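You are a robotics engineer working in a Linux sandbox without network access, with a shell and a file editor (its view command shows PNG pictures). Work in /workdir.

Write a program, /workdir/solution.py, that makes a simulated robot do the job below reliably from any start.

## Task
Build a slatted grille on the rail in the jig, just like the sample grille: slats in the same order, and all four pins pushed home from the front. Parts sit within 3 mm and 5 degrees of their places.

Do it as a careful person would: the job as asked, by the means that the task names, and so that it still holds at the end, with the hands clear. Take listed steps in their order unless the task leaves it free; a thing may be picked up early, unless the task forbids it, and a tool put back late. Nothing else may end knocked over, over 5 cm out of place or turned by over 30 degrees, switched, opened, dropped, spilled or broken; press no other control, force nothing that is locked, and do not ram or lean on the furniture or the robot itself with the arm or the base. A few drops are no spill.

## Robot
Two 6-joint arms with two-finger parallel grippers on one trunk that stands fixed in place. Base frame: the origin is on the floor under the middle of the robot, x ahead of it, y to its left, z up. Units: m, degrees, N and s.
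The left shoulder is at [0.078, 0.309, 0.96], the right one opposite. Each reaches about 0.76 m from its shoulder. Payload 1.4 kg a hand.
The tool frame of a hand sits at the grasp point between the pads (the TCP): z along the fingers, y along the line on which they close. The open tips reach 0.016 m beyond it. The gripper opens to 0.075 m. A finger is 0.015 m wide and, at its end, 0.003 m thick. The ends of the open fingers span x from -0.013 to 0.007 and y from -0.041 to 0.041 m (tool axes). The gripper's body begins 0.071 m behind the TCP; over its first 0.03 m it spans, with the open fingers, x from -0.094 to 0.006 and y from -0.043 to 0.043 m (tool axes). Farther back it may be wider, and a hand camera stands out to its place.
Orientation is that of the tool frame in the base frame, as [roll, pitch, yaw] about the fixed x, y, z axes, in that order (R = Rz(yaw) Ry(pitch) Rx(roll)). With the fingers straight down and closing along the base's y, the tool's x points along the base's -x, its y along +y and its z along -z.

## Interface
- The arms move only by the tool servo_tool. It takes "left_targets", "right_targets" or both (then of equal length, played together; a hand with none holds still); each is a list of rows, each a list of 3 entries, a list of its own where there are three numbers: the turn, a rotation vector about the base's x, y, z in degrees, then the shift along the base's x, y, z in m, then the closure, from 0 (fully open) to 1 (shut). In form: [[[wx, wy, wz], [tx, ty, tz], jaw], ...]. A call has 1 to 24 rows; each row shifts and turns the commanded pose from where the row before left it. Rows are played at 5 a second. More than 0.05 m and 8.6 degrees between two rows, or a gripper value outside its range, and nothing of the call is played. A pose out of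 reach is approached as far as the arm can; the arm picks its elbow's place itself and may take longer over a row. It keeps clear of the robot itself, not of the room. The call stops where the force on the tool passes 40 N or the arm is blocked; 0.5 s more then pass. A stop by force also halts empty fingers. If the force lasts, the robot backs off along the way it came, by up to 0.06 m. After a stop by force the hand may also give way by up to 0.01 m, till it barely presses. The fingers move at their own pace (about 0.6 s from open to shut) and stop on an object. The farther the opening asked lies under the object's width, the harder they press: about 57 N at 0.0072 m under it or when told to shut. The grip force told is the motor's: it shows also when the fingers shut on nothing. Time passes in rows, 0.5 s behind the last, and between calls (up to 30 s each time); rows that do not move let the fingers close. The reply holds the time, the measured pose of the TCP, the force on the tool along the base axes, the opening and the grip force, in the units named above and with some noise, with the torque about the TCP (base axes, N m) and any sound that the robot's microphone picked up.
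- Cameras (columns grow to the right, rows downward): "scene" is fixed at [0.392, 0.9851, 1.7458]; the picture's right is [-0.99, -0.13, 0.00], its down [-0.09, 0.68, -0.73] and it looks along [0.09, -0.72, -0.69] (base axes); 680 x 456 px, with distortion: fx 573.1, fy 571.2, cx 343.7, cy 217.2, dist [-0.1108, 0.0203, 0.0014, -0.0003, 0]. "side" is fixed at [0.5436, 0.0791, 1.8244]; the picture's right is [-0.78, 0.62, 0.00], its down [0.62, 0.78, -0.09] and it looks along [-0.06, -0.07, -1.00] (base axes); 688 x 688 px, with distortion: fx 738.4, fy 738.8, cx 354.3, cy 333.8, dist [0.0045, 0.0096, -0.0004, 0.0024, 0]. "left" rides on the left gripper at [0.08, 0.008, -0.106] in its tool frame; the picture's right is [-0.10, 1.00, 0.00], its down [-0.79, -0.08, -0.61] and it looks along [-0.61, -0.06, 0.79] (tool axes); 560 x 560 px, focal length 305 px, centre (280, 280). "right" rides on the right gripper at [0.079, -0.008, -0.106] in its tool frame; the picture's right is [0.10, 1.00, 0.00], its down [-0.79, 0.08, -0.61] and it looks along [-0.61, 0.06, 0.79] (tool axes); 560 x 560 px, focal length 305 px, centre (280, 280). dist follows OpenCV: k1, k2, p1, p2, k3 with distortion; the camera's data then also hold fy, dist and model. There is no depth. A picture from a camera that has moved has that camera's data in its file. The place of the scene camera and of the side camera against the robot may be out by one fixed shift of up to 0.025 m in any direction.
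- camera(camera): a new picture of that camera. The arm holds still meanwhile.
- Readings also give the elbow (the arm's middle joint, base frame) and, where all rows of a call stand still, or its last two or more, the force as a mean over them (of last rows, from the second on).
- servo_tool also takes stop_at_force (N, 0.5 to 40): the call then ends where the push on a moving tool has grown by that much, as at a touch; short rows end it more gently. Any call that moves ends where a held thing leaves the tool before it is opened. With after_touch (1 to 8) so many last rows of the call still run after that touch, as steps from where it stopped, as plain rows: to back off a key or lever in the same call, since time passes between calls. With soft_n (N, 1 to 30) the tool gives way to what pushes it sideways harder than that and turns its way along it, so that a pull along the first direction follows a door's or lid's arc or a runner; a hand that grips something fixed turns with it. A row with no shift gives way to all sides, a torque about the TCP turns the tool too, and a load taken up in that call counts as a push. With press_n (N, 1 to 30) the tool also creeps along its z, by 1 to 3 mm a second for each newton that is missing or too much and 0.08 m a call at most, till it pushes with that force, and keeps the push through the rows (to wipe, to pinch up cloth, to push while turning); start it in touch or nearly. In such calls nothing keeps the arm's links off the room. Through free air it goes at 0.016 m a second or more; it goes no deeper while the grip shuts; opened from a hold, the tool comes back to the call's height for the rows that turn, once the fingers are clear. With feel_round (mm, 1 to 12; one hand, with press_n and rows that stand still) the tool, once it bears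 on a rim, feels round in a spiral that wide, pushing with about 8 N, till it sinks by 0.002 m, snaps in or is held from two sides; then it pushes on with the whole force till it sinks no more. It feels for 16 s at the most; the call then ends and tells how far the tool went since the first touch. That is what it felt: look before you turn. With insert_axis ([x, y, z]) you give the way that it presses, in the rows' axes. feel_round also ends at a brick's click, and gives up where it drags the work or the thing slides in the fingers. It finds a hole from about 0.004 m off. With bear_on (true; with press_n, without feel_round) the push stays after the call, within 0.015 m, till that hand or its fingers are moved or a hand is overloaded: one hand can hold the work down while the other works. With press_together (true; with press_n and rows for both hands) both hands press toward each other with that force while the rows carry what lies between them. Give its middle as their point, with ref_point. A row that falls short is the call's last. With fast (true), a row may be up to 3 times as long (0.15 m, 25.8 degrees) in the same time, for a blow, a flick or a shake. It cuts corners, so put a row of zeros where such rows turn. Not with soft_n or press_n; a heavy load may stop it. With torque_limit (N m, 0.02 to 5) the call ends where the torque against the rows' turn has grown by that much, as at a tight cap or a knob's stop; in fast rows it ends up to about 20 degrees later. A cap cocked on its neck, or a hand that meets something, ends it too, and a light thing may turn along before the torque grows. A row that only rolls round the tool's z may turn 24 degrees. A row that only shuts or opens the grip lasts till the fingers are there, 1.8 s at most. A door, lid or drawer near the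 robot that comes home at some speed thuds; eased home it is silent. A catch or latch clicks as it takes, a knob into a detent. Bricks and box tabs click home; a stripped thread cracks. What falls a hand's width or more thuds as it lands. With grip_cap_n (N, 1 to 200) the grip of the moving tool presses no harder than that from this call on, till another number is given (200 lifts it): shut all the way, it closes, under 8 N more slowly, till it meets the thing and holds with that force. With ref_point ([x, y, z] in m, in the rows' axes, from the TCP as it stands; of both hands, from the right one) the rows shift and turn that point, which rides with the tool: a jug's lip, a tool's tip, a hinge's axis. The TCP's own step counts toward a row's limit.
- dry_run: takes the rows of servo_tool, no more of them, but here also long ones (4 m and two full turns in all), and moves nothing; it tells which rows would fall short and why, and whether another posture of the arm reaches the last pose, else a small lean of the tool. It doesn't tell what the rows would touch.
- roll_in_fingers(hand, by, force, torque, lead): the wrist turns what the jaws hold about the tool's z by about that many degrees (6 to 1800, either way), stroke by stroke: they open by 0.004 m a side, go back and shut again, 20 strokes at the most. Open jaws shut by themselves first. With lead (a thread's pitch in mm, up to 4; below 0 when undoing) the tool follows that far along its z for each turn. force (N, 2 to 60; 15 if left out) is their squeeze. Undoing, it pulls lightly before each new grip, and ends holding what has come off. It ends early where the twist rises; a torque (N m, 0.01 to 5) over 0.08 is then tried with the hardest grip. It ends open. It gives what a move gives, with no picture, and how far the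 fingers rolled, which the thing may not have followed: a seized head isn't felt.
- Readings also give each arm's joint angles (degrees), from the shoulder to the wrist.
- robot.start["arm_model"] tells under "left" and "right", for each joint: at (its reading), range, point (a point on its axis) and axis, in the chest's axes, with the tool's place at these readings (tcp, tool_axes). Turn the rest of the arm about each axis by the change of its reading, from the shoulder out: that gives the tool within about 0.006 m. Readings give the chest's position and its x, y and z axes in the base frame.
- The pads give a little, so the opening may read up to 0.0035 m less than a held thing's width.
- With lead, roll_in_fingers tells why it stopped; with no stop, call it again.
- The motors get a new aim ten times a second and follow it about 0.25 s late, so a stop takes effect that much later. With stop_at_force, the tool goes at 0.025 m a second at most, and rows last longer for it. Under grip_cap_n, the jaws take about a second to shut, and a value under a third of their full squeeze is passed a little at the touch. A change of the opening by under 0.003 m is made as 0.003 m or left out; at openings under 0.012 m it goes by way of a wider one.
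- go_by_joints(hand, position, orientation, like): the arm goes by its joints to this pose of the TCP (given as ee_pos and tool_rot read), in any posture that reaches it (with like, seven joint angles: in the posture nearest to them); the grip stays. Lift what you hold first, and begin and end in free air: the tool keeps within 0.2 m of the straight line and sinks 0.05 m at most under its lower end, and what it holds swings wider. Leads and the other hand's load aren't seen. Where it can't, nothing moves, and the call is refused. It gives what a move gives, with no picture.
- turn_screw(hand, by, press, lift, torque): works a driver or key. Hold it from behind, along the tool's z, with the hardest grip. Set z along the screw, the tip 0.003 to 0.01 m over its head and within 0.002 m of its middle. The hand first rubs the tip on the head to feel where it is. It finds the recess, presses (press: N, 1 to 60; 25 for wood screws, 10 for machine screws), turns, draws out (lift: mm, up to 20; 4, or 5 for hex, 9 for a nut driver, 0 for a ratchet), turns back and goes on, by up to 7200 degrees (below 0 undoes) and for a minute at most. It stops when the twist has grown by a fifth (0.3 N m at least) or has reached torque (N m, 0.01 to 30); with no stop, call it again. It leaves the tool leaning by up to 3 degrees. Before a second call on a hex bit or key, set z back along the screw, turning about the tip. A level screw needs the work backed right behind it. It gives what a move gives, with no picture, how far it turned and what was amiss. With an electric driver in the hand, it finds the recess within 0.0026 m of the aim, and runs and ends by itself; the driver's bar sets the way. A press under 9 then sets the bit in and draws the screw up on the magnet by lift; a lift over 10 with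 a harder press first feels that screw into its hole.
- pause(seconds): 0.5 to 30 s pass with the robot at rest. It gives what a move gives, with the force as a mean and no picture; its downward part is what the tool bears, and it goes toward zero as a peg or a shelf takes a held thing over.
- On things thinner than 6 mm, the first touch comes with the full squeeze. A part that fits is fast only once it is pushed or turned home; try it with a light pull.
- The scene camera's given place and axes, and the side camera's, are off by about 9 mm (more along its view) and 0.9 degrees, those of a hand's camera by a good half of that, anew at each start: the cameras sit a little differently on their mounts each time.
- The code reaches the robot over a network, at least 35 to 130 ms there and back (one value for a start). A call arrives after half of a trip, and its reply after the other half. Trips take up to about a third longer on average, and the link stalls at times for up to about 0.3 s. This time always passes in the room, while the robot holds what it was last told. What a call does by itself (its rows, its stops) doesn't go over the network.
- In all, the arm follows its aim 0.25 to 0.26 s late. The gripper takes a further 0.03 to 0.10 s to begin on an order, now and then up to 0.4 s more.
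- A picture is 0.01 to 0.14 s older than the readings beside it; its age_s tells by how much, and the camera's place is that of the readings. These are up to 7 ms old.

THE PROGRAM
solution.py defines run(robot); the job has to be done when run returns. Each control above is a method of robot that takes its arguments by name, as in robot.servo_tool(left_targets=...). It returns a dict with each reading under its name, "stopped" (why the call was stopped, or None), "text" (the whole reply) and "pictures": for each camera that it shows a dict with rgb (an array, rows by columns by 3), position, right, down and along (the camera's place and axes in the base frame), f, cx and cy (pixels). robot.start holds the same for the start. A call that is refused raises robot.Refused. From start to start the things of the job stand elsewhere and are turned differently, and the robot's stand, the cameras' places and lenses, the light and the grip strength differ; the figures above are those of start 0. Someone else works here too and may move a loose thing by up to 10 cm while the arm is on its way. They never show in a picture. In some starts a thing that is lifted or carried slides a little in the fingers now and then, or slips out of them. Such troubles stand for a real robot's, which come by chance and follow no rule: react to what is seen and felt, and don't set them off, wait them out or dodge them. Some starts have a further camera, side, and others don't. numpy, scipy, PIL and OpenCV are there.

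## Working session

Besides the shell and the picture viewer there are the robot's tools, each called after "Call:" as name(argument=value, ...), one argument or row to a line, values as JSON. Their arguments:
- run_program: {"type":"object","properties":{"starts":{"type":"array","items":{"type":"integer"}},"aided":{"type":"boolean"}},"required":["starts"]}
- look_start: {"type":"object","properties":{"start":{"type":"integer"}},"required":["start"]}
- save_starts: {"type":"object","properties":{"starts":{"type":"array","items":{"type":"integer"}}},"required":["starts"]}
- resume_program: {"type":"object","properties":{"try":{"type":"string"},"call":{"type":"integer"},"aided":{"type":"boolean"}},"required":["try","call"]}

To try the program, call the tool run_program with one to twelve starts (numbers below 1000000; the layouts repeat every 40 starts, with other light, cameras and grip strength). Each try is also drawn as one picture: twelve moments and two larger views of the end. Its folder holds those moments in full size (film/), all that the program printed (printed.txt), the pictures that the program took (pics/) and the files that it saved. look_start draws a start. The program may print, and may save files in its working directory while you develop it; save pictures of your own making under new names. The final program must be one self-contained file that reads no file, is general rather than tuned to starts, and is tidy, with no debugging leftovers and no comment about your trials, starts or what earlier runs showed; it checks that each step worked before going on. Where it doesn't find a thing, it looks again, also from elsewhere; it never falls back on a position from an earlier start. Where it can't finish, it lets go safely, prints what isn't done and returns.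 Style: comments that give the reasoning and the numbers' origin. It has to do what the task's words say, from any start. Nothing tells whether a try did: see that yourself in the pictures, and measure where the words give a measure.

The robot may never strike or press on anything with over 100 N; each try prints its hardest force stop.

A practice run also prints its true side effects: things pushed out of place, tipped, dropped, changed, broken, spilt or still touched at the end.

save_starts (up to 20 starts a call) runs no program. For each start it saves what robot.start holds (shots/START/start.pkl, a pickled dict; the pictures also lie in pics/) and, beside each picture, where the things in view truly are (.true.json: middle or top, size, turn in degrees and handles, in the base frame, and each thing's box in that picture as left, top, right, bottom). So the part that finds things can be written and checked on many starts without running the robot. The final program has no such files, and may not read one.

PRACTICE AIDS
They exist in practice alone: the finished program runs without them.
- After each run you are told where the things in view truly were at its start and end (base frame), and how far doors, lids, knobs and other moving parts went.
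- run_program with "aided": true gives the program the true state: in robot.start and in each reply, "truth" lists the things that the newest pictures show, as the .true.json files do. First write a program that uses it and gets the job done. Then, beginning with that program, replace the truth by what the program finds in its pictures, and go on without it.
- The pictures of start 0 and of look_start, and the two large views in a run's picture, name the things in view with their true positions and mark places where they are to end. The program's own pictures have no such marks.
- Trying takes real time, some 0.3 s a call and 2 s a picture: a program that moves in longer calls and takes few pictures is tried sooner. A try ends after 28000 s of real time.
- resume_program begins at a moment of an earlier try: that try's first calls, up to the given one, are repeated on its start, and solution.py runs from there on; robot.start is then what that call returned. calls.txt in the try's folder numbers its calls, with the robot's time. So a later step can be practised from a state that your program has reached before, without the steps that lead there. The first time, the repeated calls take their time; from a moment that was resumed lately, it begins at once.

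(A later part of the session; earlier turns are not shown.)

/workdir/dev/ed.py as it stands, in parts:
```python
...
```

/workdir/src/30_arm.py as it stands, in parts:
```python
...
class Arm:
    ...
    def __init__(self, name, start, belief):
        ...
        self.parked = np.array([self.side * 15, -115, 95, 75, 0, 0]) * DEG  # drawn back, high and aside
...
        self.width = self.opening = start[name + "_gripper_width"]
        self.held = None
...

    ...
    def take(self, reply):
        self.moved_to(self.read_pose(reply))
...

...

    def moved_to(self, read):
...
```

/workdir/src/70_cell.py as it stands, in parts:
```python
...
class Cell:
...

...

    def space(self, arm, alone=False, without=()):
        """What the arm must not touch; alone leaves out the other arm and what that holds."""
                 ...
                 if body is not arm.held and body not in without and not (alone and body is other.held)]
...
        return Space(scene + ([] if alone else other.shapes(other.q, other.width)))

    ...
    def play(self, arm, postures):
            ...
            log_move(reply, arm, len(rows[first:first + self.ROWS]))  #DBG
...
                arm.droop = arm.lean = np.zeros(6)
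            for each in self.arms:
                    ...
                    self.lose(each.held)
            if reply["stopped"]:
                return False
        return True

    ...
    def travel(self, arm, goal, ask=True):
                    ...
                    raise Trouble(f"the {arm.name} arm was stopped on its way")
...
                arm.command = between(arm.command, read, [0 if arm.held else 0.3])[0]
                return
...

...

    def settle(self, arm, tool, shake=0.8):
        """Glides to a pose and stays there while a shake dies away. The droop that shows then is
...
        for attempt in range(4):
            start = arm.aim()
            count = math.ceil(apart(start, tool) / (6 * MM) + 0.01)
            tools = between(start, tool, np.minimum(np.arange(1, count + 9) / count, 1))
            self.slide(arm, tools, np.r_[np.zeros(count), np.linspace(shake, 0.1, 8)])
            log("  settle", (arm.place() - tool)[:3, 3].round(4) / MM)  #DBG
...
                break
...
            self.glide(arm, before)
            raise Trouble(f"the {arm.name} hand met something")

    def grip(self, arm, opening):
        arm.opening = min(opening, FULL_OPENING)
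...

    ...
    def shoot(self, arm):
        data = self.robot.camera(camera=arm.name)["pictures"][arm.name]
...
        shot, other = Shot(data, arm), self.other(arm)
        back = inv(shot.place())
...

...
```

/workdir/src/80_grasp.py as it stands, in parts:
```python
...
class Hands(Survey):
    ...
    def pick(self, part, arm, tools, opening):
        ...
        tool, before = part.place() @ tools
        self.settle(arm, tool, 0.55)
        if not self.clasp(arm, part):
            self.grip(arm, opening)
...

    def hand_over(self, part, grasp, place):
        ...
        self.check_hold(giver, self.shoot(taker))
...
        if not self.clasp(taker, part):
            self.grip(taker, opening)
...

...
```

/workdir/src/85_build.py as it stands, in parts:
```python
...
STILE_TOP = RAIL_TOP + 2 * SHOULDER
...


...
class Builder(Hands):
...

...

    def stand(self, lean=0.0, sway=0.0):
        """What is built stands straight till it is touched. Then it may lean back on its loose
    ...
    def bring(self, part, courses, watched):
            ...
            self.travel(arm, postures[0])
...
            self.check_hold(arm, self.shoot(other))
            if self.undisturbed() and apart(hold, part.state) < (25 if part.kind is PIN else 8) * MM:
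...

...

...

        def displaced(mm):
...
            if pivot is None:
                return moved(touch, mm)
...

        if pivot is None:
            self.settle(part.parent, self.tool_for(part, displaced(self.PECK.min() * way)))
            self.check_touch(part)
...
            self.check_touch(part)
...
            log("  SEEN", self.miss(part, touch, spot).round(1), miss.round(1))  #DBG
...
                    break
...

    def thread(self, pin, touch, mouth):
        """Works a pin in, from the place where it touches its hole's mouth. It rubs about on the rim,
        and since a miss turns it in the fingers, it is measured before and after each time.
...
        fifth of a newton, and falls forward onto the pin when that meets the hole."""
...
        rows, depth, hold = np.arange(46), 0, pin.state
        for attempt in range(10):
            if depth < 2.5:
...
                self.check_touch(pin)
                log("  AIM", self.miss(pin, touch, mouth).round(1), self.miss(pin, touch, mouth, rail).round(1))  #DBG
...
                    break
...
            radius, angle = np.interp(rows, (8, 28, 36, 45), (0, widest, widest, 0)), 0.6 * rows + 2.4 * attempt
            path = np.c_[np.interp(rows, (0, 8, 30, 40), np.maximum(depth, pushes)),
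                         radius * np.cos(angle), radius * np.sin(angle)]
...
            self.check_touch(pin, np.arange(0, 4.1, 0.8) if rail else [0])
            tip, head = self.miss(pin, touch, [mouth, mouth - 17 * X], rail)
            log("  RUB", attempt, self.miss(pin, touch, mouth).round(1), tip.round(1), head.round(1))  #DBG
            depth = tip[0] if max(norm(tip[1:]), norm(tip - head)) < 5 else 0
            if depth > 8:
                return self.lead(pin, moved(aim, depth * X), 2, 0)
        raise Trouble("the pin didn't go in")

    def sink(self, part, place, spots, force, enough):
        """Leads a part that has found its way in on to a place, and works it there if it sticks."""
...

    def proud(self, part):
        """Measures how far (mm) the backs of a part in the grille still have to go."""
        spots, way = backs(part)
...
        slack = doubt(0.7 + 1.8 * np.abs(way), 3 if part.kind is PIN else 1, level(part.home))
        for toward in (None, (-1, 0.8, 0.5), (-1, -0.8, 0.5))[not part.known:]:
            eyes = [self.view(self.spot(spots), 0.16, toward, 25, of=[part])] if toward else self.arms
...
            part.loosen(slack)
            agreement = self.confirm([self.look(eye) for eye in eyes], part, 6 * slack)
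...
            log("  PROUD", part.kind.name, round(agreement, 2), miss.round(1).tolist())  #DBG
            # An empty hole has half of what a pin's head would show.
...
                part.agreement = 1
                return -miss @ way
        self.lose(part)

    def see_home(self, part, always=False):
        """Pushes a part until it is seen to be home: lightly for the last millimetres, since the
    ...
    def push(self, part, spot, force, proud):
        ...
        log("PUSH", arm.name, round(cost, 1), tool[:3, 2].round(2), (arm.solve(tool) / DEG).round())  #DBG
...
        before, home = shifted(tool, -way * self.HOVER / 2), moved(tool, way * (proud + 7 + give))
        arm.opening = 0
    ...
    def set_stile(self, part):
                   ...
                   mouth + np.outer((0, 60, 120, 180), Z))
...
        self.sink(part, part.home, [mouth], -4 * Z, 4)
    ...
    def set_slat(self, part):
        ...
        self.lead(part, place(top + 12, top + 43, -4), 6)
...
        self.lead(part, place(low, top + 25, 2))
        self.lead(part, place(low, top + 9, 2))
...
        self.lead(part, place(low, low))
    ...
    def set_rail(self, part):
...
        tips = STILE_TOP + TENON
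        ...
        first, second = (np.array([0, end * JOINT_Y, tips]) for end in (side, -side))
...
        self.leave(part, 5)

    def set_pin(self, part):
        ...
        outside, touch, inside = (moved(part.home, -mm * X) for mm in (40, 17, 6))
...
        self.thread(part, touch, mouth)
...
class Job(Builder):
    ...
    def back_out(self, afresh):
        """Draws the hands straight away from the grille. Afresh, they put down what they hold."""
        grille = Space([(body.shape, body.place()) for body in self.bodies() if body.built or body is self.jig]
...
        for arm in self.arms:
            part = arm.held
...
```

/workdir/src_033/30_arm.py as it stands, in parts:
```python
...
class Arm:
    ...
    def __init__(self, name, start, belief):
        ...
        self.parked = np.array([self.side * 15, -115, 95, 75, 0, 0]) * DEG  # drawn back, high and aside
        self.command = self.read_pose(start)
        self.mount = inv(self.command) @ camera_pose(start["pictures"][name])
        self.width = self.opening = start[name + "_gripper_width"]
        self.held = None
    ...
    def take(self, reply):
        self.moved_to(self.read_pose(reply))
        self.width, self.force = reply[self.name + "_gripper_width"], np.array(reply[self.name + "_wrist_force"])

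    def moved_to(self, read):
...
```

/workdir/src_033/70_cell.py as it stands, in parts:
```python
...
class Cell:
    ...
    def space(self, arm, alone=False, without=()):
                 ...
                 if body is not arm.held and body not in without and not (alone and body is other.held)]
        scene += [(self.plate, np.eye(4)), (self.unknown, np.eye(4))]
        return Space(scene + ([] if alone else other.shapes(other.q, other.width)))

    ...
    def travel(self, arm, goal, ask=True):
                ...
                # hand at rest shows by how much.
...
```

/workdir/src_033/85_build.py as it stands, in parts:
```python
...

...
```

```bash
cd /workdir && cat > /tmp/e.py <<'EOF'
from ed import *
# 1 readings of pictures and replies
sub('30','''        self.command = self.read_pose(start)
        self.mount = inv(self.command) @ camera_pose(start["pictures"][name])
''','''        self.command = self.first = self.read_pose(start)
        self.mount = inv(self.first) @ camera_pose(start["pictures"][name])
        self.sums = 0.1 * np.eye(3, 5)  # the normal equations of take_picture()
''')
sub('30','''        self.width, self.force = reply[self.name + "_gripper_width"], np.array(reply[self.name + "_wrist_force"])
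''','''        self.width = reply[self.name + "_gripper_width"]

    def take_picture(self, data):
        """The camera's place is a newer reading than the last reply's. But the replies are off it by a
        fixed shift and turn in the base frame, which the mount took in at the first pose; those are fitted."""
        read, last = camera_pose(data) @ inv(self.mount), self.as_read(self.q)
        effect = read[:3, :3] @ self.first[:3, :3].T - np.eye(3)
        self.sums = self.sums + effect.T @ np.c_[effect, (read - last)[:3, 3], rotvec(read[:3, :3] @ last[:3, :3].T)]
        shift, turn = np.transpose(effect @ np.linalg.solve(self.sums[:, :3], self.sums[:, 3:]))
        self.moved_to(pose(read[:3, 3] - shift, rot(-turn) @ read[:3, :3]))
''')
sub('70','        arm.moved_to(camera_pose(data) @ inv(arm.mount))\n','        arm.take_picture(data)\n')
sub('70','''            if reply["stopped"]:
                arm.command = arm.read_pose(reply)  # a stop sets the command to the reading
''','''            if reply["stopped"] or "out of reach" in reply["text"]:
                arm.command = arm.read_pose(reply)  # later rows start from where the arm got to
''')
sub('70','''                # Rows are relative, so one that falls short shifts all later commands; an empty
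                # hand at rest shows by how much.
''','''                # Rows are relative, so small shortfalls add up; an empty hand at rest shows by how much.
''')
# 2 settle
cut('70','    def settle(self','    def grip(self','''    def settle(self, arm, tool, shake=0.8):
        """Glides to a pose and stays there while a shake dies away. The droop that shows then is
        taken up in further rounds, but never so much of it that the hand could press hard."""
        before = arm.aim()
        for attempt in range(4):
            start = arm.aim()
            count = math.ceil(apart(start, tool) / (6 * MM) + 0.01)
            tools = between(start, tool, np.minimum(np.arange(1, count + 9) / count, 1))
            self.slide(arm, tools, np.r_[np.zeros(count), np.linspace(shake, 0.1, 8)])
            log("  settle", (arm.place() - tool)[:3, 3].round(4) / MM)  #DBG
            off = norm((arm.place() - tool)[:3, 3])
            if apart(arm.place(), tool) < 2 * MM or off > 12 * MM or attempt == 3:
                break
            arm.droop = np.clip(arm.droop + 0.6 * (arm.q - arm.solve(tool)), -1.3 * DEG, 1.3 * DEG)
        if off > 5 * MM:
            self.glide(arm, before)
            raise Trouble(f"the {arm.name} hand met something")

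''')
sub('80','        self.reach(arm, tool)\n','        self.settle(arm, tool, 0.55)\n')
sub('80','        self.reach(taker, part.place() @ grasp.tool)\n','        self.settle(taker, part.place() @ grasp.tool, 0.55)\n')
# 7 ghosts
sub('70','''        scene += [(self.plate, np.eye(4)), (self.unknown, np.eye(4))]
''','''        scene += [(self.plate, np.eye(4)), (self.unknown, np.eye(4)), *self.ghosts()]
''')
sub('70','''    def space(self, arm''','''    def ghosts(self):
        """Till a lost stile is found, it may be standing in its mortise."""
        return [(part.shape, self.jig.place() @ part.home) for part in self.parts
                if part.kind is STILE and part.home is not None and not part.known]

    def space(self, arm''')
sub('85','''        grille = Space([(body.shape, body.place()) for body in self.bodies() if body.built or body is self.jig])
''','''        grille = Space([(body.shape, body.place()) for body in self.bodies() if body.built or body is self.jig]
                       + self.ghosts())
''')
# 4 seek
cut('85','    def seek(self','    def thread(self','''    def host(self, part, spot):
        """The built part that carries a part's hole at the spot, or None where that is the jig's rail."""
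        kind = RAIL if part.kind is PIN else STILE
        return next((body for body in self.parts if body.built and body.kind is kind and body is not part
                     and spot[2] > RAIL_TOP and body.home[1, 3] * np.sign(spot[1]) > -MM), None)

    def seek(self, part, touch, spot, force, way=-Z, pivot=None):
        """Works a tip of the part down into its hole. At the place touch, the tip is in the hole's mouth,
        at the spot. The arm is good to 2 mm or so and a hole takes the tip from 1 mm off. So the tip pecks
        along the way till it sinks, aimed by where it was seen to land. A pivot is an end that is in already."""
        host, free, offset, rise = self.host(part, spot), np.equal(way, 0), np.zeros(3), np.zeros(3)

        def displaced(mm):
            mm = mm + offset + self.sway(host, spot) * (1, 1, 0)
            if pivot is None:
                return moved(touch, mm)
            turn = np.cross(spot - pivot, mm - rise) / norm(spot - pivot) ** 2
            return moved(turned(touch, turn, pivot * MM), Y * mm + rise)

        if pivot is None:
            self.settle(part.parent, self.tool_for(part, displaced(self.PECK.min() * way)))
            self.check_touch(part)
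            log("  AIM", self.miss(part, touch, spot).round(1), self.miss(part, touch, spot, host).round(1))  #DBG
        for peck in range(14):
            # The pictures have their errors too: a sunflower's pattern covers 1.5 mm round the aim.
            aim = 0.6 * np.sqrt(peck // 2) * np.array([np.cos(2.4 * peck), np.sin(2.4 * peck), 0]) * free
            first = 0 if peck else 2
            self.bear(part, [displaced(aim + way * mm) for mm in self.PECK[first:]], spot, -force * Z, self.PRESS[first:])
            log("  PECK", peck, aim.round(1), offset.round(1), self.miss(part, touch, spot, host).round(1))  #DBG
            height = max(self.miss(part, touch, spot)[2] + 1, -7)
            self.bear(part, displaced(aim + height * Z), spot, -Z, [0.6, 0.3, 0.3], 0)
            self.check_touch(part)
            miss = self.miss(part, touch, spot, host)
            log("  SEEN", self.miss(part, touch, spot).round(1), miss.round(1))  #DBG
            if pivot is not None:
                astray = self.miss(part, touch, pivot, self.host(part, pivot))
                log("   pivot", astray.round(1))  #DBG
                if abs(astray[0]) > 5:
                    break
                rise = np.clip(rise - 0.5 * astray * Z, -4, 4)
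            if miss[2] < -2.5 and abs(miss[0]) < 4 and abs(miss[1]) < 6:
                return
            offset = np.clip(offset + 0.5 * (aim - miss) * free, -4, 4)
        raise Trouble(f"the {part.kind.name} didn't go in")

''')
sub('85','''    def stand(self, lean''','''    def sway(self, host, spot):
        return self.miss(host, host.home, spot) if host else np.zeros(3)

    def stand(self, lean''')
sub('85','self.seek(part, touch, mouth, -2.5 * Z, (X, Y))','self.seek(part, touch, mouth, 2.5)')
sub('85','''        self.seek(part, place(top, top + 31, 2), first + top * Z, -2 * Z, (X, 0 * Y))
''','''        # Between pecks the end also comes off the tenon, which it would drag about.
        self.seek(part, place(top, top + 31, 0.5), first + top * Z, 2, 0.7 * side * Y - Z)
''')
sub('85','second + top * Z, -2 * Z, (X, Y), first + low * Z)','second + top * Z, 2, pivot=first + low * Z)')
sub('85','''        """Like a slat, the rail goes on one end after the other."""''','''        """Like a slat, the rail goes on one end after the other. The first stays only 5 mm on meanwhile,
        since a mortise with 0.2 mm of play binds if it is deeper and more aslant."""''')
sub('85','''        self.seek(part, rail_place(side, tips, tips + 12), first, -2.5 * Z, (X, Y))
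        self.seek(part, rail_place(side, tips - 8, tips), second, -2.5 * Z, (X, Y), first - 8 * Z)
        self.sink(part, moved(part.home, 3 * Z), backs(part)[0], -2 * Z, 6)
''','''        self.seek(part, rail_place(side, tips, tips + 10), first, 2)
        self.seek(part, rail_place(side, tips - 5, tips), second, 2.5, -0.8 * Z, first - 5 * Z)
        self.sink(part, moved(part.home, 3 * Z), backs(part)[0], -2 * Z, 8)
''')
# 5 thread
cut('85','    def thread(self','    def sink(self','''    def thread(self, pin, touch, mouth):
        """Works a pin in, from the place where it touches its hole's mouth. It rubs about on the rim,
        and since a miss turns it in the fingers, it is measured before and after each time.
        On the rigid bottom rail it bears with a set force. At the top, the loose frame leans back at a
        fifth of a newton, and falls forward onto the pin when that meets the hole."""
        arm, rail = pin.parent, self.host(pin, mouth)
        rows, depth, hold = np.arange(46), 0, pin.state
        for attempt in range(10):
            if depth < 2.5:
                self.settle(arm, self.tool_for(pin, moved(touch, -6 * X)))
                self.check_touch(pin)
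                log("  AIM", self.miss(pin, touch, mouth).round(1), self.miss(pin, touch, mouth, rail).round(1))  #DBG
                if apart(hold, pin.state) > 0.045 or norm((hold - pin.state)[:3, 3]) > 6 * MM:
                    break
                aim, depth = moved(touch, self.sway(rail, mouth)), -4
                self.settle(arm, self.tool_for(pin, moved(aim, depth * X)))
            pushes, widest, force = ((-4, 5, 9, 13), 2.5, 0) if rail or depth > 0 else ((-4, 0, 1.5, 2), 2, 1.5)
            radius, angle = np.interp(rows, (8, 28, 36, 45), (0, widest, widest, 0)), 0.6 * rows + 2.4 * attempt
            path = np.c_[np.interp(rows, (0, 8, 30, 40), np.maximum(depth, pushes)),
                         radius * np.cos(angle), radius * np.sin(angle)]
            self.bear(pin, [moved(aim, mm) for mm in path], mouth, force * X, ramp(rows, 7, 32), 0.55)
            self.check_touch(pin, np.arange(0, 4.1, 0.8) if rail else [0])
            tip, head = self.miss(pin, touch, [mouth, mouth - 17 * X], rail)
            log("  RUB", attempt, self.miss(pin, touch, mouth).round(1), tip.round(1), head.round(1))  #DBG
            depth = tip[0] if max(norm(tip[1:]), norm(tip - head)) < 5 else 0
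            if depth > 8:
                return self.lead(pin, moved(aim, depth * X), 2, 0)
        raise Trouble("the pin didn't go in")

''')
# 6 proud
cut('85','    def proud(self','    def see_home(self','''    def proud(self, part):
        """Measures how far (mm) the backs of a part in the grille still have to go."""
        spots, way = backs(part)
        rail = self.host(part, spots[0]) if part.kind is PIN else None
        leeway = 4 + (part.kind is not PIN) * LEAN * (spots[0, 2] - RAIL_TOP)
        slack = doubt(0.7 + 1.8 * np.abs(way), 3 if part.kind is PIN else 1, level(part.home))
        for toward in (None, (-1, 0.8, 0.5), (-1, -0.8, 0.5))[not part.known:]:
            eyes = [self.view(self.spot(spots), 0.16, toward, 25, of=[part])] if toward else self.arms
            self.stand(sway=0.4)
            part.state = moved(part.home, -way)
            part.loosen(slack)
            agreement = self.confirm([self.look(eye) for eye in eyes], part, 6 * slack)
            miss = self.miss(part, part.home, spots, rail)
            log("  PROUD", part.kind.name, round(agreement, 2), miss.round(1).tolist())  #DBG
            # An empty hole has half of what a pin's head would show.
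            if agreement > (0.68 if part.kind is PIN else 0.5) and np.abs(np.cross(miss, way)).max() < leeway:
                part.agreement = 1
                return -miss @ way
        self.lose(part)

''')
sub('85','''GROOVE_Y = 82  # the grooves' bottoms, flush with the tenons' inner faces
''','''GROOVE_Y = 82       # the grooves' bottoms, flush with the tenons' inner faces
LEAN = 0.9 / TENON  # the most that a stile leans by its tenon's play
''')
sub('85','''        give = max(0, spot[2] - RAIL_TOP) * 0.7 / TENON * way[0]  # the tenons have 0.7 mm of play
''','''        give = max(0, spot[2] - RAIL_TOP) * LEAN * way[0]
''')
# 8 pin view
sub('85','''            toward = (-1 if part.kind is PIN else -0.3, other.side, 0.8)
            self.view(self.spot(watched), 0.16, toward, 20, [other], [part], postures)
''','''            ahead, leeway = (-0.7, 28) if part.kind is PIN else (-0.3, 20)
            self.view(self.spot(watched), 0.16, (ahead, other.side, 0.8), leeway, [other], [part], postures)
''')
sub('85','mouth - np.outer((0, 25, 45), X))','mouth - np.outer((0, 23, 28, 33, 38), X))')
EOF
PYTHONPATH=dev:/tmp:. python3 /tmp/e.py; grep -n '\.force\b' src/*.py dev/dbg.py dev/dry.py; sed -i "s/def seek(s,part,touch,\*a)/def seek(s,part,touch,*a,**k)/" dev/dry.py
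python3 - <<'EOF'
s=open('/workdir/sm').read()
s=s.replace("if t=='PECK':","if t in ('PECK','RUB'):")
open('/workdir/sm','w').write(s)
EOF
./sm 033 | sed 's/.* to:/to:/; s/<[^>]*>//g; s/|.*//'; (OMP_NUM_THREADS=1 timeout 500 ./py dev/dry.py 2 2>&1 | tail -4)
```

```text
to:5,24,10,24,4,24,12,24,7,24,7,9 pi:1,P pi:1,P add>set_pin>thread> pi:10,2,P add>set_pin>thread> add>set_pin>thread> pi:10,10,2,P pi:P pi: pi: pi:P 
to:6,1 pi:1,P pi:1,P pi:2,P,P pi:2,P,P pi: pi: pi: pi: 
to:D,3,2 pi:1,P pi:1,P pi:5,P lead>glide>slide> pi:2,2,P pi: pi: pi: pi: 
to:D,4,6 pi:2,P take_up>pick>reach> pi:1,P pi:3,P pi:4,P pi: pi:P pi: pi: 
to:4,19 add>set_pin>thread> pi:10,8,P pi:1,P pi:4,P pi:2,P pi: pi: pi: pi: 
to:D,D,5,1 pi:1,P pi:1,P pi:2,P pi:2,P pi: pi: pi: pi: 
to:3,1 pi:1,P pi:1,P pi:2,P,P pi:3,P pi: pi:P pi: pi: 
to:D,D,1,6 take_up>pick>lose> pi:3,P pi:1,P pi:2,P pi:9,P pi: pi: pi: pi: 
to:7,4 pi:1,P pi:1,P pi:2,P pi:2,P pi: pi: pi: pi: 
to:9,4 pi:1,P pi:1,P pi:2,P pi:2,P pi: pi: pi: pi: 
to:6,19 pi:1,P pi:1,P pi:2,P pi:8,P pi: pi: pi: pi: 
to:1,3 add>set_pin>thread> pi:10,2,P pi:1,P pi:2,P pi:4,P pi: pi: pi: pi: 
2 [ 0.445 -0.03 ] ok 18 127 s 1417 pass 12 drag 0 []
```

```bash
cd /workdir && ls && wc -l src/*.py && cat build.py && diff -rq src src_033
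```

```text
build.py
dev
exp
lg
pics
py
rg
runs
shots
sm
solution.py
src
src_028
src_030
src_033
start0
    15 src/00_head.py
   101 src/10_geom.py
    97 src/20_shape.py
   111 src/25_parts.py
   256 src/30_arm.py
   210 src/40_vision.py
   226 src/50_belief.py
   198 src/55_find.py
   108 src/60_space.py
   316 src/70_cell.py
   188 src/75_survey.py
   434 src/80_grasp.py
   458 src/85_build.py
  2718 total
#!/usr/bin/env python3
# build.py            -> development build (logs, overlays)
# build.py final      -> tidy build
# build.py exp/x.py   -> development build with an experiment's run()
import glob,sys
src=''.join(open(f).read() for f in sorted(glob.glob('/workdir/src/*.py')))
arg=sys.argv[1] if len(sys.argv)>1 else None
if arg=='final': src=''.join(l for l in src.splitlines(True) if '#DBG' not in l)
else: src+=open('/workdir/dev/dbg.py').read()+(open(arg).read() if arg else '')+'\nrun = dev(run)\n'
open('/workdir/solution.py','w').write(src); compile(src,'solution.py','exec')
Files src/30_arm.py and src_033/30_arm.py differ
Files src/70_cell.py and src_033/70_cell.py differ
Files src/80_grasp.py and src_033/80_grasp.py differ
Files src/85_build.py and src_033/85_build.py differ
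```

```bash
cd /workdir && cat src/85_build.py
```

```text
# ----------------------------------------------------------------------------
# Building the grille. Places are poses on the jig, and spots are points there in mm.
# ----------------------------------------------------------------------------

STILE_TOP = RAIL_TOP + 2 * SHOULDER
GROOVE_Y = 82       # the grooves' bottoms, flush with the tenons' inner faces
LEAN = 0.9 / TENON  # the most that a stile leans by its tenon's play


def moved(T, mm):
    return shifted(T, np.multiply(mm, MM))


def stile_place(side):
    return moved(spin(X, 90 * side), (0, side * STILE_Y, RAIL_TOP + SHOULDER))


def slat_place(kind, side, first, second, beyond=-1):
    """A slat with its ends' lower corners at two heights. The first end is on the given side, and
    that far beyond its groove's bottom."""
    T = moved(spin(X, np.arcsin((first - second) * MM / (2 * kind.half[1])) / DEG), Z * (first + second) / 2)
    T = T @ pose(Z * kind.half[2])
    return spin(Z, 90 - 90 * side) @ moved(T, Y * (GROOVE_Y + beyond - at(T, kind.shape.corners)[:, 1].max() / MM))


def rail_place(side, first, second):
    """The top rail with the mouths of its mortises at two heights, the first on the given side."""
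    T = moved(spin(X, side * np.arcsin((first - second) / (2 * JOINT_Y)) / DEG), Z * (first + second) / 2)
    return T @ pose(Z * RAIL.half[2])


def pin_place(side, height):
    return moved(spin(Y, -90), (-9, side * JOINT_Y, height))


def backs(part):
    """The spots at which a part is pushed home, and the way of that push."""
    middle = part.home[:3, 3] / MM
    if part.kind is PIN:
        return middle - [9 * X], X
    top = at(part.home, part.shape.corners)[:, 2].max() / MM
    sides = {STILE: [np.sign(middle[1]) * JOINT_Y], RAIL: [80, -80]}.get(part.kind, [55, -55])
    return np.array([(0, y, top) for y in sides]), -Z


class Builder(Hands):
    # A peck, row by row: the tip's depth in a hole (mm), and the share of the force behind it.
    PECK = np.array([-2, -5, -7, -7, -7, -6, -4.5, -3, -2, -1, 0, 1, 2, 2, 2, 2, 2, 2])
    PRESS = np.r_[np.zeros(12), 0.25, 0.5, 0.75, 1, 1, 1]

    newest = None  # the part that was built in last

    def spot(self, mm):
        return at(self.jig.place(), np.multiply(mm, MM))

    def tool_for(self, part, place):
        return self.jig.place() @ np.array(place) @ inv(part.state)

    def miss(self, part, place, spots, host=None):
        """How far (mm) those bits of the part that should be at the spots are from there.
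        The spots are on the jig, or else they move with a part that is built in."""
        base = host.place() @ inv(host.home) if host else self.jig.place()
        return at(inv(base) @ part.place() @ inv(place), np.multiply(spots, MM)) / MM - spots

    def sway(self, host, spot):
        return self.miss(host, host.home, spot) if host else np.zeros(3)

    def stand(self, lean=0.0, sway=0.0):
        """What is built stands straight till it is touched. Then it may lean back on its loose
        joints, and sway about that (both in degrees): to and fro, with a twist, and sideways."""
        built, ways = [part for part in self.parts if part.built], []
        for part in built:
            part.put(self.jig.place() @ turned(part.home, Y * lean * DEG, Z * RAIL_TOP * MM), doubt(0.7, 0.3), self.jig)
            side, height = part.home[1, 3] / (JOINT_Y * MM), max(0, part.home[2, 3] - RAIL_TOP * MM)
            twists = [np.r_[height * X, Y], np.r_[side * height * X, side * Y - height / (JOINT_Y * MM) * Z],
                      np.r_[height * Y, -abs(side) * X] / 2]
            ways.append(adjoint(level(part.home)) @ np.transpose(twists) * sway * DEG)
        if built:
            self.belief.loosen(np.ravel([part.index for part in built]), np.vstack(ways) @ np.vstack(ways).T)

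    def undisturbed(self):
        """Tells whether the pictures still show the stiles and the newest part in their places.
        One that they don't gets a closer look, and may turn out to be lost."""
        doubtful = [part for part in self.parts
                    if part.built and (part.kind is STILE or part is self.newest) and part.agreement < 0.55]
        for part in doubtful:
            log("DOUBT", part.kind.name, round(part.agreement, 2))  #DBG
            part.known = False
            self.proud(part)
        return not doubtful

    def bring(self, part, courses, watched):
        """Fetches the part and carries it to the first station of a course, whose side it gives. The other
        hand's camera goes to watch some spots from its side, and both cameras measure where the part is."""
        for _ in range(4):
            side = self.fetch(part, courses)
            arm, other, hold = part.parent, self.other(part.parent), part.state
            postures = arm.solve(self.tool_for(part, courses[side]))
            self.make_way(arm, postures)
            self.travel(arm, postures[0])
            ahead, leeway = (-0.7, 28) if part.kind is PIN else (-0.3, 20)
            self.view(self.spot(watched), 0.16, (ahead, other.side, 0.8), leeway, [other], [part], postures)
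            self.check_hold(arm, self.shoot(other))
            if self.undisturbed() and apart(hold, part.state) < (25 if part.kind is PIN else 8) * MM:
                return side
        raise Trouble(f"the {part.kind.name} keeps sliding in the fingers")

    def lead(self, part, place, step=4, shake=0.3):
        self.glide(part.parent, self.tool_for(part, place), step * MM, shake)

    def bear(self, part, places, spot, force, shares, shake=0.35):
        """Leads the part through places, or holds it at one, while it pushes at the spot with
        shares of the force."""
        arm = part.parent
        tools = np.broadcast_to(self.tool_for(part, places), (len(shares), 4, 4))
        self.slide(arm, tools, shake, np.outer(shares, arm.leaning(self.spot(spot), force)))

    def check_touch(self, part, leans=(0,)):
        """Measures a held part and the frame that it touches, which may have any of the leans."""
        def agreement(lean):
            self.stand(lean, 0.5)
            fit = Fit(self.belief, [shot], self.bodies())
            fit.undo()
            log("   lean", lean, round(fit.overall(self.bodies()), 2))  #DBG
            return fit.overall(self.bodies())

        shot = self.shoot(self.other(part.parent))
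        shot.frozen, shot.scenery = None, shot.robot
        self.stand(max(leans, key=agreement) if len(leans) > 1 else leans[0], 0.6)
        self.check_hold(part.parent, shot)

    def host(self, part, spot):
        """The built part that carries a part's hole at the spot, or None where that is the jig's rail."""
        kind = RAIL if part.kind is PIN else STILE
        return next((body for body in self.parts if body.built and body.kind is kind and body is not part
                     and spot[2] > RAIL_TOP and body.home[1, 3] * np.sign(spot[1]) > -MM), None)

    def seek(self, part, touch, spot, force, way=-Z, pivot=None):
        """Works a tip of the part down into its hole. At the place touch, the tip is in the hole's mouth,
        at the spot. The arm is good to 2 mm or so and a hole takes the tip from 1 mm off. So the tip pecks
        along the way till it sinks, aimed by where it was seen to land. A pivot is an end that is in already."""
        host, free, offset, rise = self.host(part, spot), np.equal(way, 0), np.zeros(3), np.zeros(3)

        def displaced(mm):
            mm = mm + offset + self.sway(host, spot) * (1, 1, 0)
            if pivot is None:
                return moved(touch, mm)
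            turn = np.cross(spot - pivot, mm - rise) / norm(spot - pivot) ** 2
            return moved(turned(touch, turn, pivot * MM), Y * mm + rise)

        if pivot is None:
            self.settle(part.parent, self.tool_for(part, displaced(self.PECK.min() * way)))
            self.check_touch(part)
            log("  AIM", self.miss(part, touch, spot).round(1), self.miss(part, touch, spot, host).round(1))  #DBG
        for peck in range(14):
            # The pictures have their errors too: a sunflower's pattern covers 1.5 mm round the aim.
            aim = 0.6 * np.sqrt(peck // 2) * np.array([np.cos(2.4 * peck), np.sin(2.4 * peck), 0]) * free
            first = 0 if peck else 2
            self.bear(part, [displaced(aim + way * mm) for mm in self.PECK[first:]], spot, -force * Z, self.PRESS[first:])
            log("  PECK", peck, aim.round(1), offset.round(1), self.miss(part, touch, spot, host).round(1))  #DBG
            height = max(self.miss(part, touch, spot)[2] + 1, -7)
            self.bear(part, displaced(aim + height * Z), spot, -Z, [0.6, 0.3, 0.3], 0)
            self.check_touch(part)
            miss = self.miss(part, touch, spot, host)
            log("  SEEN", self.miss(part, touch, spot).round(1), miss.round(1))  #DBG
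            if pivot is not None:
                astray = self.miss(part, touch, pivot, self.host(part, pivot))
                log("   pivot", astray.round(1))  #DBG
                if abs(astray[0]) > 5:
                    break
                rise = np.clip(rise - 0.5 * astray * Z, -4, 4)
            if miss[2] < -2.5 and abs(miss[0]) < 4 and abs(miss[1]) < 6:
                return
            offset = np.clip(offset + 0.5 * (aim - miss) * free, -4, 4)
        raise Trouble(f"the {part.kind.name} didn't go in")

    def thread(self, pin, touch, mouth):
        """Works a pin in, from the place where it touches its hole's mouth. It rubs about on the rim,
        and since a miss turns it in the fingers, it is measured before and after each time.
        On the rigid bottom rail it bears with a set force. At the top, the loose frame leans back at a
        fifth of a newton, and falls forward onto the pin when that meets the hole."""
        arm, rail = pin.parent, self.host(pin, mouth)
        rows, depth, hold = np.arange(46), 0, pin.state
        for attempt in range(10):
            if depth < 2.5:
                self.settle(arm, self.tool_for(pin, moved(touch, -6 * X)))
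                self.check_touch(pin)
                log("  AIM", self.miss(pin, touch, mouth).round(1), self.miss(pin, touch, mouth, rail).round(1))  #DBG
                if apart(hold, pin.state) > 0.045 or norm((hold - pin.state)[:3, 3]) > 6 * MM:
                    break
                aim, depth = moved(touch, self.sway(rail, mouth)), -4
                self.settle(arm, self.tool_for(pin, moved(aim, depth * X)))
            pushes, widest, force = ((-4, 5, 9, 13), 2.5, 0) if rail or depth > 0 else ((-4, 0, 1.5, 2), 2, 1.5)
            radius, angle = np.interp(rows, (8, 28, 36, 45), (0, widest, widest, 0)), 0.6 * rows + 2.4 * attempt
            path = np.c_[np.interp(rows, (0, 8, 30, 40), np.maximum(depth, pushes)),
                         radius * np.cos(angle), radius * np.sin(angle)]
            self.bear(pin, [moved(aim, mm) for mm in path], mouth, force * X, ramp(rows, 7, 32), 0.55)
            self.check_touch(pin, np.arange(0, 4.1, 0.8) if rail else [0])
            tip, head = self.miss(pin, touch, [mouth, mouth - 17 * X], rail)
            log("  RUB", attempt, self.miss(pin, touch, mouth).round(1), tip.round(1), head.round(1))  #DBG
            depth = tip[0] if max(norm(tip[1:]), norm(tip - head)) < 5 else 0
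            if depth > 8:
                return self.lead(pin, moved(aim, depth * X), 2, 0)
        raise Trouble("the pin didn't go in")

    def sink(self, part, place, spots, force, enough):
        """Leads a part that has found its way in on to a place, and works it there if it sticks."""
        way = unit(force)
        for effort in (1, 2, 4):
            self.lead(part, place, 7)
            self.bear(part, place, np.mean(spots, 0), effort * force, [0.4, 0.8, 1, 1, 1, 1, 0.5, 0, 0], 0.2 + 0.15 * effort)
            log("  SINK", effort, self.miss(part, place, spots).round(1).tolist())  #DBG
            if np.min(self.miss(part, place, spots) @ way) > -enough:
                return
            self.check_touch(part)
        raise Trouble(f"the {part.kind.name} sticks")

    def leave(self, part, spare):
        """Lets go of a part, draws the hand out to the front, and sees the part home. The loose frame
        leans after a finger that rubs on it, so the hand first stops bearing down, and goes well clear."""
        arm = part.parent
        arm.held, part.built = None, True
        self.grip(arm, arm.width + spare * MM)
        self.glide(arm, shifted(arm.aim(), Z * max(0, (arm.place() - arm.aim())[2, 3] + MM)), MM, 0.3)
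        self.glide(arm, shifted(arm.aim(), -X * (self.HOVER + 0.05 * part.home[2, 3])), 5 * MM, 0.3)
        self.grip(arm, 0)
        if arm.width > self.EMPTY:
            arm.held, part.built = part, False
            raise Trouble(f"the {part.kind.name} came out with the hand")
        self.see_home(part, always=part.kind is PIN)

    def proud(self, part):
        """Measures how far (mm) the backs of a part in the grille still have to go."""
        spots, way = backs(part)
        rail = self.host(part, spots[0]) if part.kind is PIN else None
        leeway = 4 + (part.kind is not PIN) * LEAN * (spots[0, 2] - RAIL_TOP)
        slack = doubt(0.7 + 1.8 * np.abs(way), 3 if part.kind is PIN else 1, level(part.home))
        for toward in (None, (-1, 0.8, 0.5), (-1, -0.8, 0.5))[not part.known:]:
            eyes = [self.view(self.spot(spots), 0.16, toward, 25, of=[part])] if toward else self.arms
            self.stand(sway=0.4)
            part.state = moved(part.home, -way)
            part.loosen(slack)
            agreement = self.confirm([self.look(eye) for eye in eyes], part, 6 * slack)
            miss = self.miss(part, part.home, spots, rail)
            log("  PROUD", part.kind.name, round(agreement, 2), miss.round(1).tolist())  #DBG
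            # An empty hole has half of what a pin's head would show.
            if agreement > (0.68 if part.kind is PIN else 0.5) and np.abs(np.cross(miss, way)).max() < leeway:
                part.agreement = 1
                return -miss @ way
        self.lose(part)

    def see_home(self, part, always=False):
        """Pushes a part until it is seen to be home: lightly for the last millimetres, since the
        joints are loose, and harder only while it is beyond the 3 mm that the task allows."""
        spots, way = backs(part)
        part.built, self.newest = True, part
        for force, enough in ((3, -np.inf if always else 1.8), (5, 2), (10, 2.8), (20, 3), (None, 3)):
            proud = self.proud(part)
            if proud.max() < enough:
                log("SET", part.kind.name)  #DBG
                return
            if force:
                self.push(part, spots[proud.argmax()], force * way, max(0, proud.max()))
        raise Stuck(f"the {part.kind.name} won't go home")

    def push(self, part, spot, force, proud):
        """Pushes with shut fingertips on a part in the grille, which stands proud (mm) of the spot."""
        way = unit(force)
        tools, slant = self.fingertips(self.spot(spot - way * (proud + 6)), way, 20000)
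        options = []
        for arm in self.arms:
            space = self.space(arm, alone=True)
            postures = arm.solve(np.stack([tools, shifted(tools, -way * self.HOVER / 2)], 1))
            costs = (slant / (20 * DEG)) ** 2 + self.strain(arm, postures).max(1) + 4 * stride(postures[:, 1], arm.q)
            options += itertools.islice(
                ((costs[i], arm, tools[i]) for i in cheapest(costs)
                 if arm.clearance(space, postures[i, 0], 2 * MM, 0) >= 2 * MM
                 and all(space.clearance(arm.shapes(q, 0)[2:-1], 0.015) >= 0.015 for q in postures[i])), 1)
        if not options:
            raise Trouble(f"no way to push the {part.kind.name}")
        cost, arm, tool = min(options, key=lambda option: option[0])
        log("PUSH", arm.name, round(cost, 1), tool[:3, 2].round(2), (arm.solve(tool) / DEG).round())  #DBG
        give = max(0, spot[2] - RAIL_TOP) * LEAN * way[0]
        before, home = shifted(tool, -way * self.HOVER / 2), moved(tool, way * (proud + 7 + give))
        arm.opening = 0
        self.make_way(arm, [arm.solve(tool)])
        self.travel(arm, arm.solve(before))
        self.look(arm)
        self.settle(arm, tool)
        self.glide(arm, home, 2 * MM, 0.3)
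        self.slide(arm, [home] * 9, 0, np.outer([0.3, 0.6, 1, 1, 1, 1, 0.5, 0, 0], arm.leaning(self.spot(spot), force)))
        log("  PUSHED", ((arm.place() - home)[:3, 3] / MM).round(1))  #DBG
        self.glide(arm, tool, 2 * MM)  # slowly, so that the frame doesn't fall forward
        self.glide(arm, before)

    # --- the parts

    def set_stile(self, part):
        side = np.sign(part.home[1, 3])
        touch, mouth = moved(part.home, Z * TENON), np.array([0, side * JOINT_Y, RAIL_TOP])
        self.bring(part, {0: [moved(touch, (0, -side * 18, 14)), touch, part.home]},
                   mouth + np.outer((0, 60, 120, 180), Z))
        self.seek(part, touch, mouth, 2.5)
        self.sink(part, part.home, [mouth], -4 * Z, 4)
        self.leave(part, 16)

    def set_slat(self, part):
        """A slat is only 2 mm shorter than the gap between the tenons, so it goes in aslant: first
        one end, along that tenon's face, and then the other."""
        stack = (part.home[2, 3] - part.kind.half[2]) / MM
        top, low = STILE_TOP, max(STILE_TOP - 35, stack + 4)
        heights = (top + 32, top + 70, -4), (low, top + 25), (stack + 10, stack + 10)
        side = self.bring(part, {side: [slat_place(part.kind, side, *ends) for ends in heights] for side in (1, -1)},
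                          [(0, y, top + z) for y in (-78, 78) for z in (0, 25)])
        place, first, second = functools.partial(slat_place, part.kind, side), side * 78 * Y, -side * 79 * Y
        self.lead(part, place(top + 12, top + 43, -4), 6)
        # Between pecks the end also comes off the tenon, which it would drag about.
        self.seek(part, place(top, top + 31, 0.5), first + top * Z, 2, 0.7 * side * Y - Z)
        self.lead(part, place(low, top + 25, 2))
        self.lead(part, place(low, top + 9, 2))
        self.seek(part, place(low, top, 0), second + top * Z, 2, pivot=first + low * Z)
        self.lead(part, place(low, low))
        # The lower finger is 3 to 7 mm thick there; the slat drops by that when it is let go.
        self.sink(part, place(stack + 3, stack + 3), backs(part)[0], -Z, 8)
        self.leave(part, 5)

    def set_rail(self, part):
        """Like a slat, the rail goes on one end after the other. The first stays only 5 mm on meanwhile,
        since a mortise with 0.2 mm of play binds if it is deeper and more aslant."""
        tips = STILE_TOP + TENON
        heights = (tips + 20, tips + 30), (STILE_TOP + 8, STILE_TOP + 8)
        side = self.bring(part, {side: [rail_place(side, *ends) for ends in heights] for side in (1, -1)},
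                          [(0, y, tips + z) for y in (-JOINT_Y, JOINT_Y) for z in (-15, 35)])
        first, second = (np.array([0, end * JOINT_Y, tips]) for end in (side, -side))
        self.seek(part, rail_place(side, tips, tips + 10), first, 2)
        self.seek(part, rail_place(side, tips - 5, tips), second, 2.5, -0.8 * Z, first - 5 * Z)
        self.sink(part, moved(part.home, 3 * Z), backs(part)[0], -2 * Z, 8)
        self.leave(part, 5)

    def set_pin(self, part):
        """The fingers that hold a pin's head meet the rail before that does, so it is let go short
        of home and pushed the rest of the way."""
        mouth = part.home[:3, 3] / MM
        outside, touch, inside = (moved(part.home, -mm * X) for mm in (40, 17, 6))
        self.bring(part, {0: [outside, inside]}, mouth - np.outer((0, 23, 28, 33, 38), X))
        self.thread(part, touch, mouth)
        self.leave(part, 8)


# ----------------------------------------------------------------------------
# The job
# ----------------------------------------------------------------------------

class Job(Builder):
    TRIES = 8

    def persist(self, step, *details):
        """Does a step, and after a trouble does it again."""
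        for attempt in range(self.TRIES):
            try:
                if attempt:
                    self.back_out(attempt % 2 == 0)
                return step(*details)
            except (Trouble, self.robot.Refused) as trouble:
                log("TROUBLE", trouble, ">".join(f.name for f in traceback.extract_tb(trouble.__traceback__)[-4:]))  #DBG
                checkpoint(self, "trouble")  #DBG
                if isinstance(trouble, Stuck) or attempt == self.TRIES - 1:
                    raise Trouble(trouble) from None

    def back_out(self, afresh):
        """Draws the hands straight away from the grille. Afresh, they put down what they hold."""
        grille = Space([(body.shape, body.place()) for body in self.bodies() if body.built or body is self.jig]
                       + self.ghosts())
        for arm in self.arms:
            part = arm.held
            shapes = [(part.shape, part.place())] if part else arm.shapes(arm.q, arm.width)[:2]
            way = Z if part and part.kind is not PIN else -X
            far = next((far for far in np.arange(0, 0.25, 0.01) if grille.clearance(
                [(shape, shifted(T, way * far)) for shape, T in shapes], 0.012, bench=0) >= 0.012), 0)
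            if far:
                self.glide(arm, shifted(arm.aim(), way * far), 5 * MM, 0.3)
            if part and afresh:
                self.put_down(part)

    def add(self, kind, home, step):
        """Builds in a part of a kind. One that is lost and isn't on the bench may have fallen into place."""
        if self.missing(kind):
            self.find_again(self.missing(kind)[0])
        stock = [part for part in self.parts if part.kind is kind and (part.home is home or not part.built)]
        # Of the others, what is held or lies about comes first, and then what is nearest the robot.
        part = min(stock, key=lambda part: (not part.built, part.known, part.parent in self.fixtures,
                                            part.home is not home, part.place()[0, 3]))
        for arm in self.arms:
            if arm.held and arm.held is not part:
                self.put_down(arm.held)
        part.home = home
        (step if part.known and not part.built else self.see_home)(part)
        checkpoint(self, "part")  #DBG

    def advance(self, steps):
        """Does the last of the steps, and first any earlier one whose part has come out again."""
        self.undisturbed()
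        for kind, home, step in steps:
            if home is steps[-1][1] or not any(part.built and part.home is home for part in self.parts):
                self.stand()
                self.add(kind, home, step)

    def check_pin(self, pin):
        """Pushing one pin may have worked another one out."""
        self.view(self.spot(backs(pin)[0]), 0.14, (-0.5, -np.sign(pin.home[1, 3]), 0.5), 30, of=[pin])
        self.see_home(pin)

    def build(self):
        self.persist(self.find_fixtures)
        order = self.persist(self.read_sample)
        self.order = order  #DBG
        self.persist(self.find_parts)
        checkpoint(self, "survey")  #DBG
        self.assemble(order)

    def assemble(self, order):
        stacks = RAIL_TOP + np.cumsum([0] + [SLAT_WIDTH[material] for material in order])
        steps = [(STILE, stile_place(side), self.set_stile) for side in (1, -1)]
        steps += [(SLATS[material], slat_place(SLATS[material], 1, stack, stack), self.set_slat)
                  for material, stack in zip(order, stacks)]
        steps += [(RAIL, rail_place(1, STILE_TOP, STILE_TOP), self.set_rail)]
        # The upper pins go first, since they rock the frame.
        steps += [(PIN, pin_place(side, height), self.set_pin)
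                  for height in (STILE_TOP + HOLE_DEPTH, RAIL_TOP - HOLE_DEPTH) for side in (1, -1)]
        for p, s in itertools.product(self.parts, steps): p.home = s[1] if p.home is not None and np.allclose(p.home, s[1]) else p.home  #DBG
        skip = sum(part.built for part in self.parts)  #DBG
        for done in range(len(steps)):
            if done < skip: continue  #DBG
            self.persist(self.advance, steps[:done + 1])
        for part in sorted(self.parts, key=lambda part: -part.home[2, 3]):
            if part.kind is PIN:
                self.persist(self.check_pin, part)

    def clear_away(self):
        self.back_out(afresh=True)
        for arm in self.arms:
            self.travel(arm, arm.parked)


def run(robot):
    job = Job(robot)
    try:
        job.build()
        print("The grille is built.")
    except Trouble as trouble:
        undone = [part.kind.name for part in job.parts if not part.built]
        print(f"Not finished: {trouble}. Not built in: {', '.join(undone) or 'nothing else'}.")
    try:
        job.persist(job.clear_away)
    except Trouble as trouble:
        print(f"The hands are not clear: {trouble}.")
```

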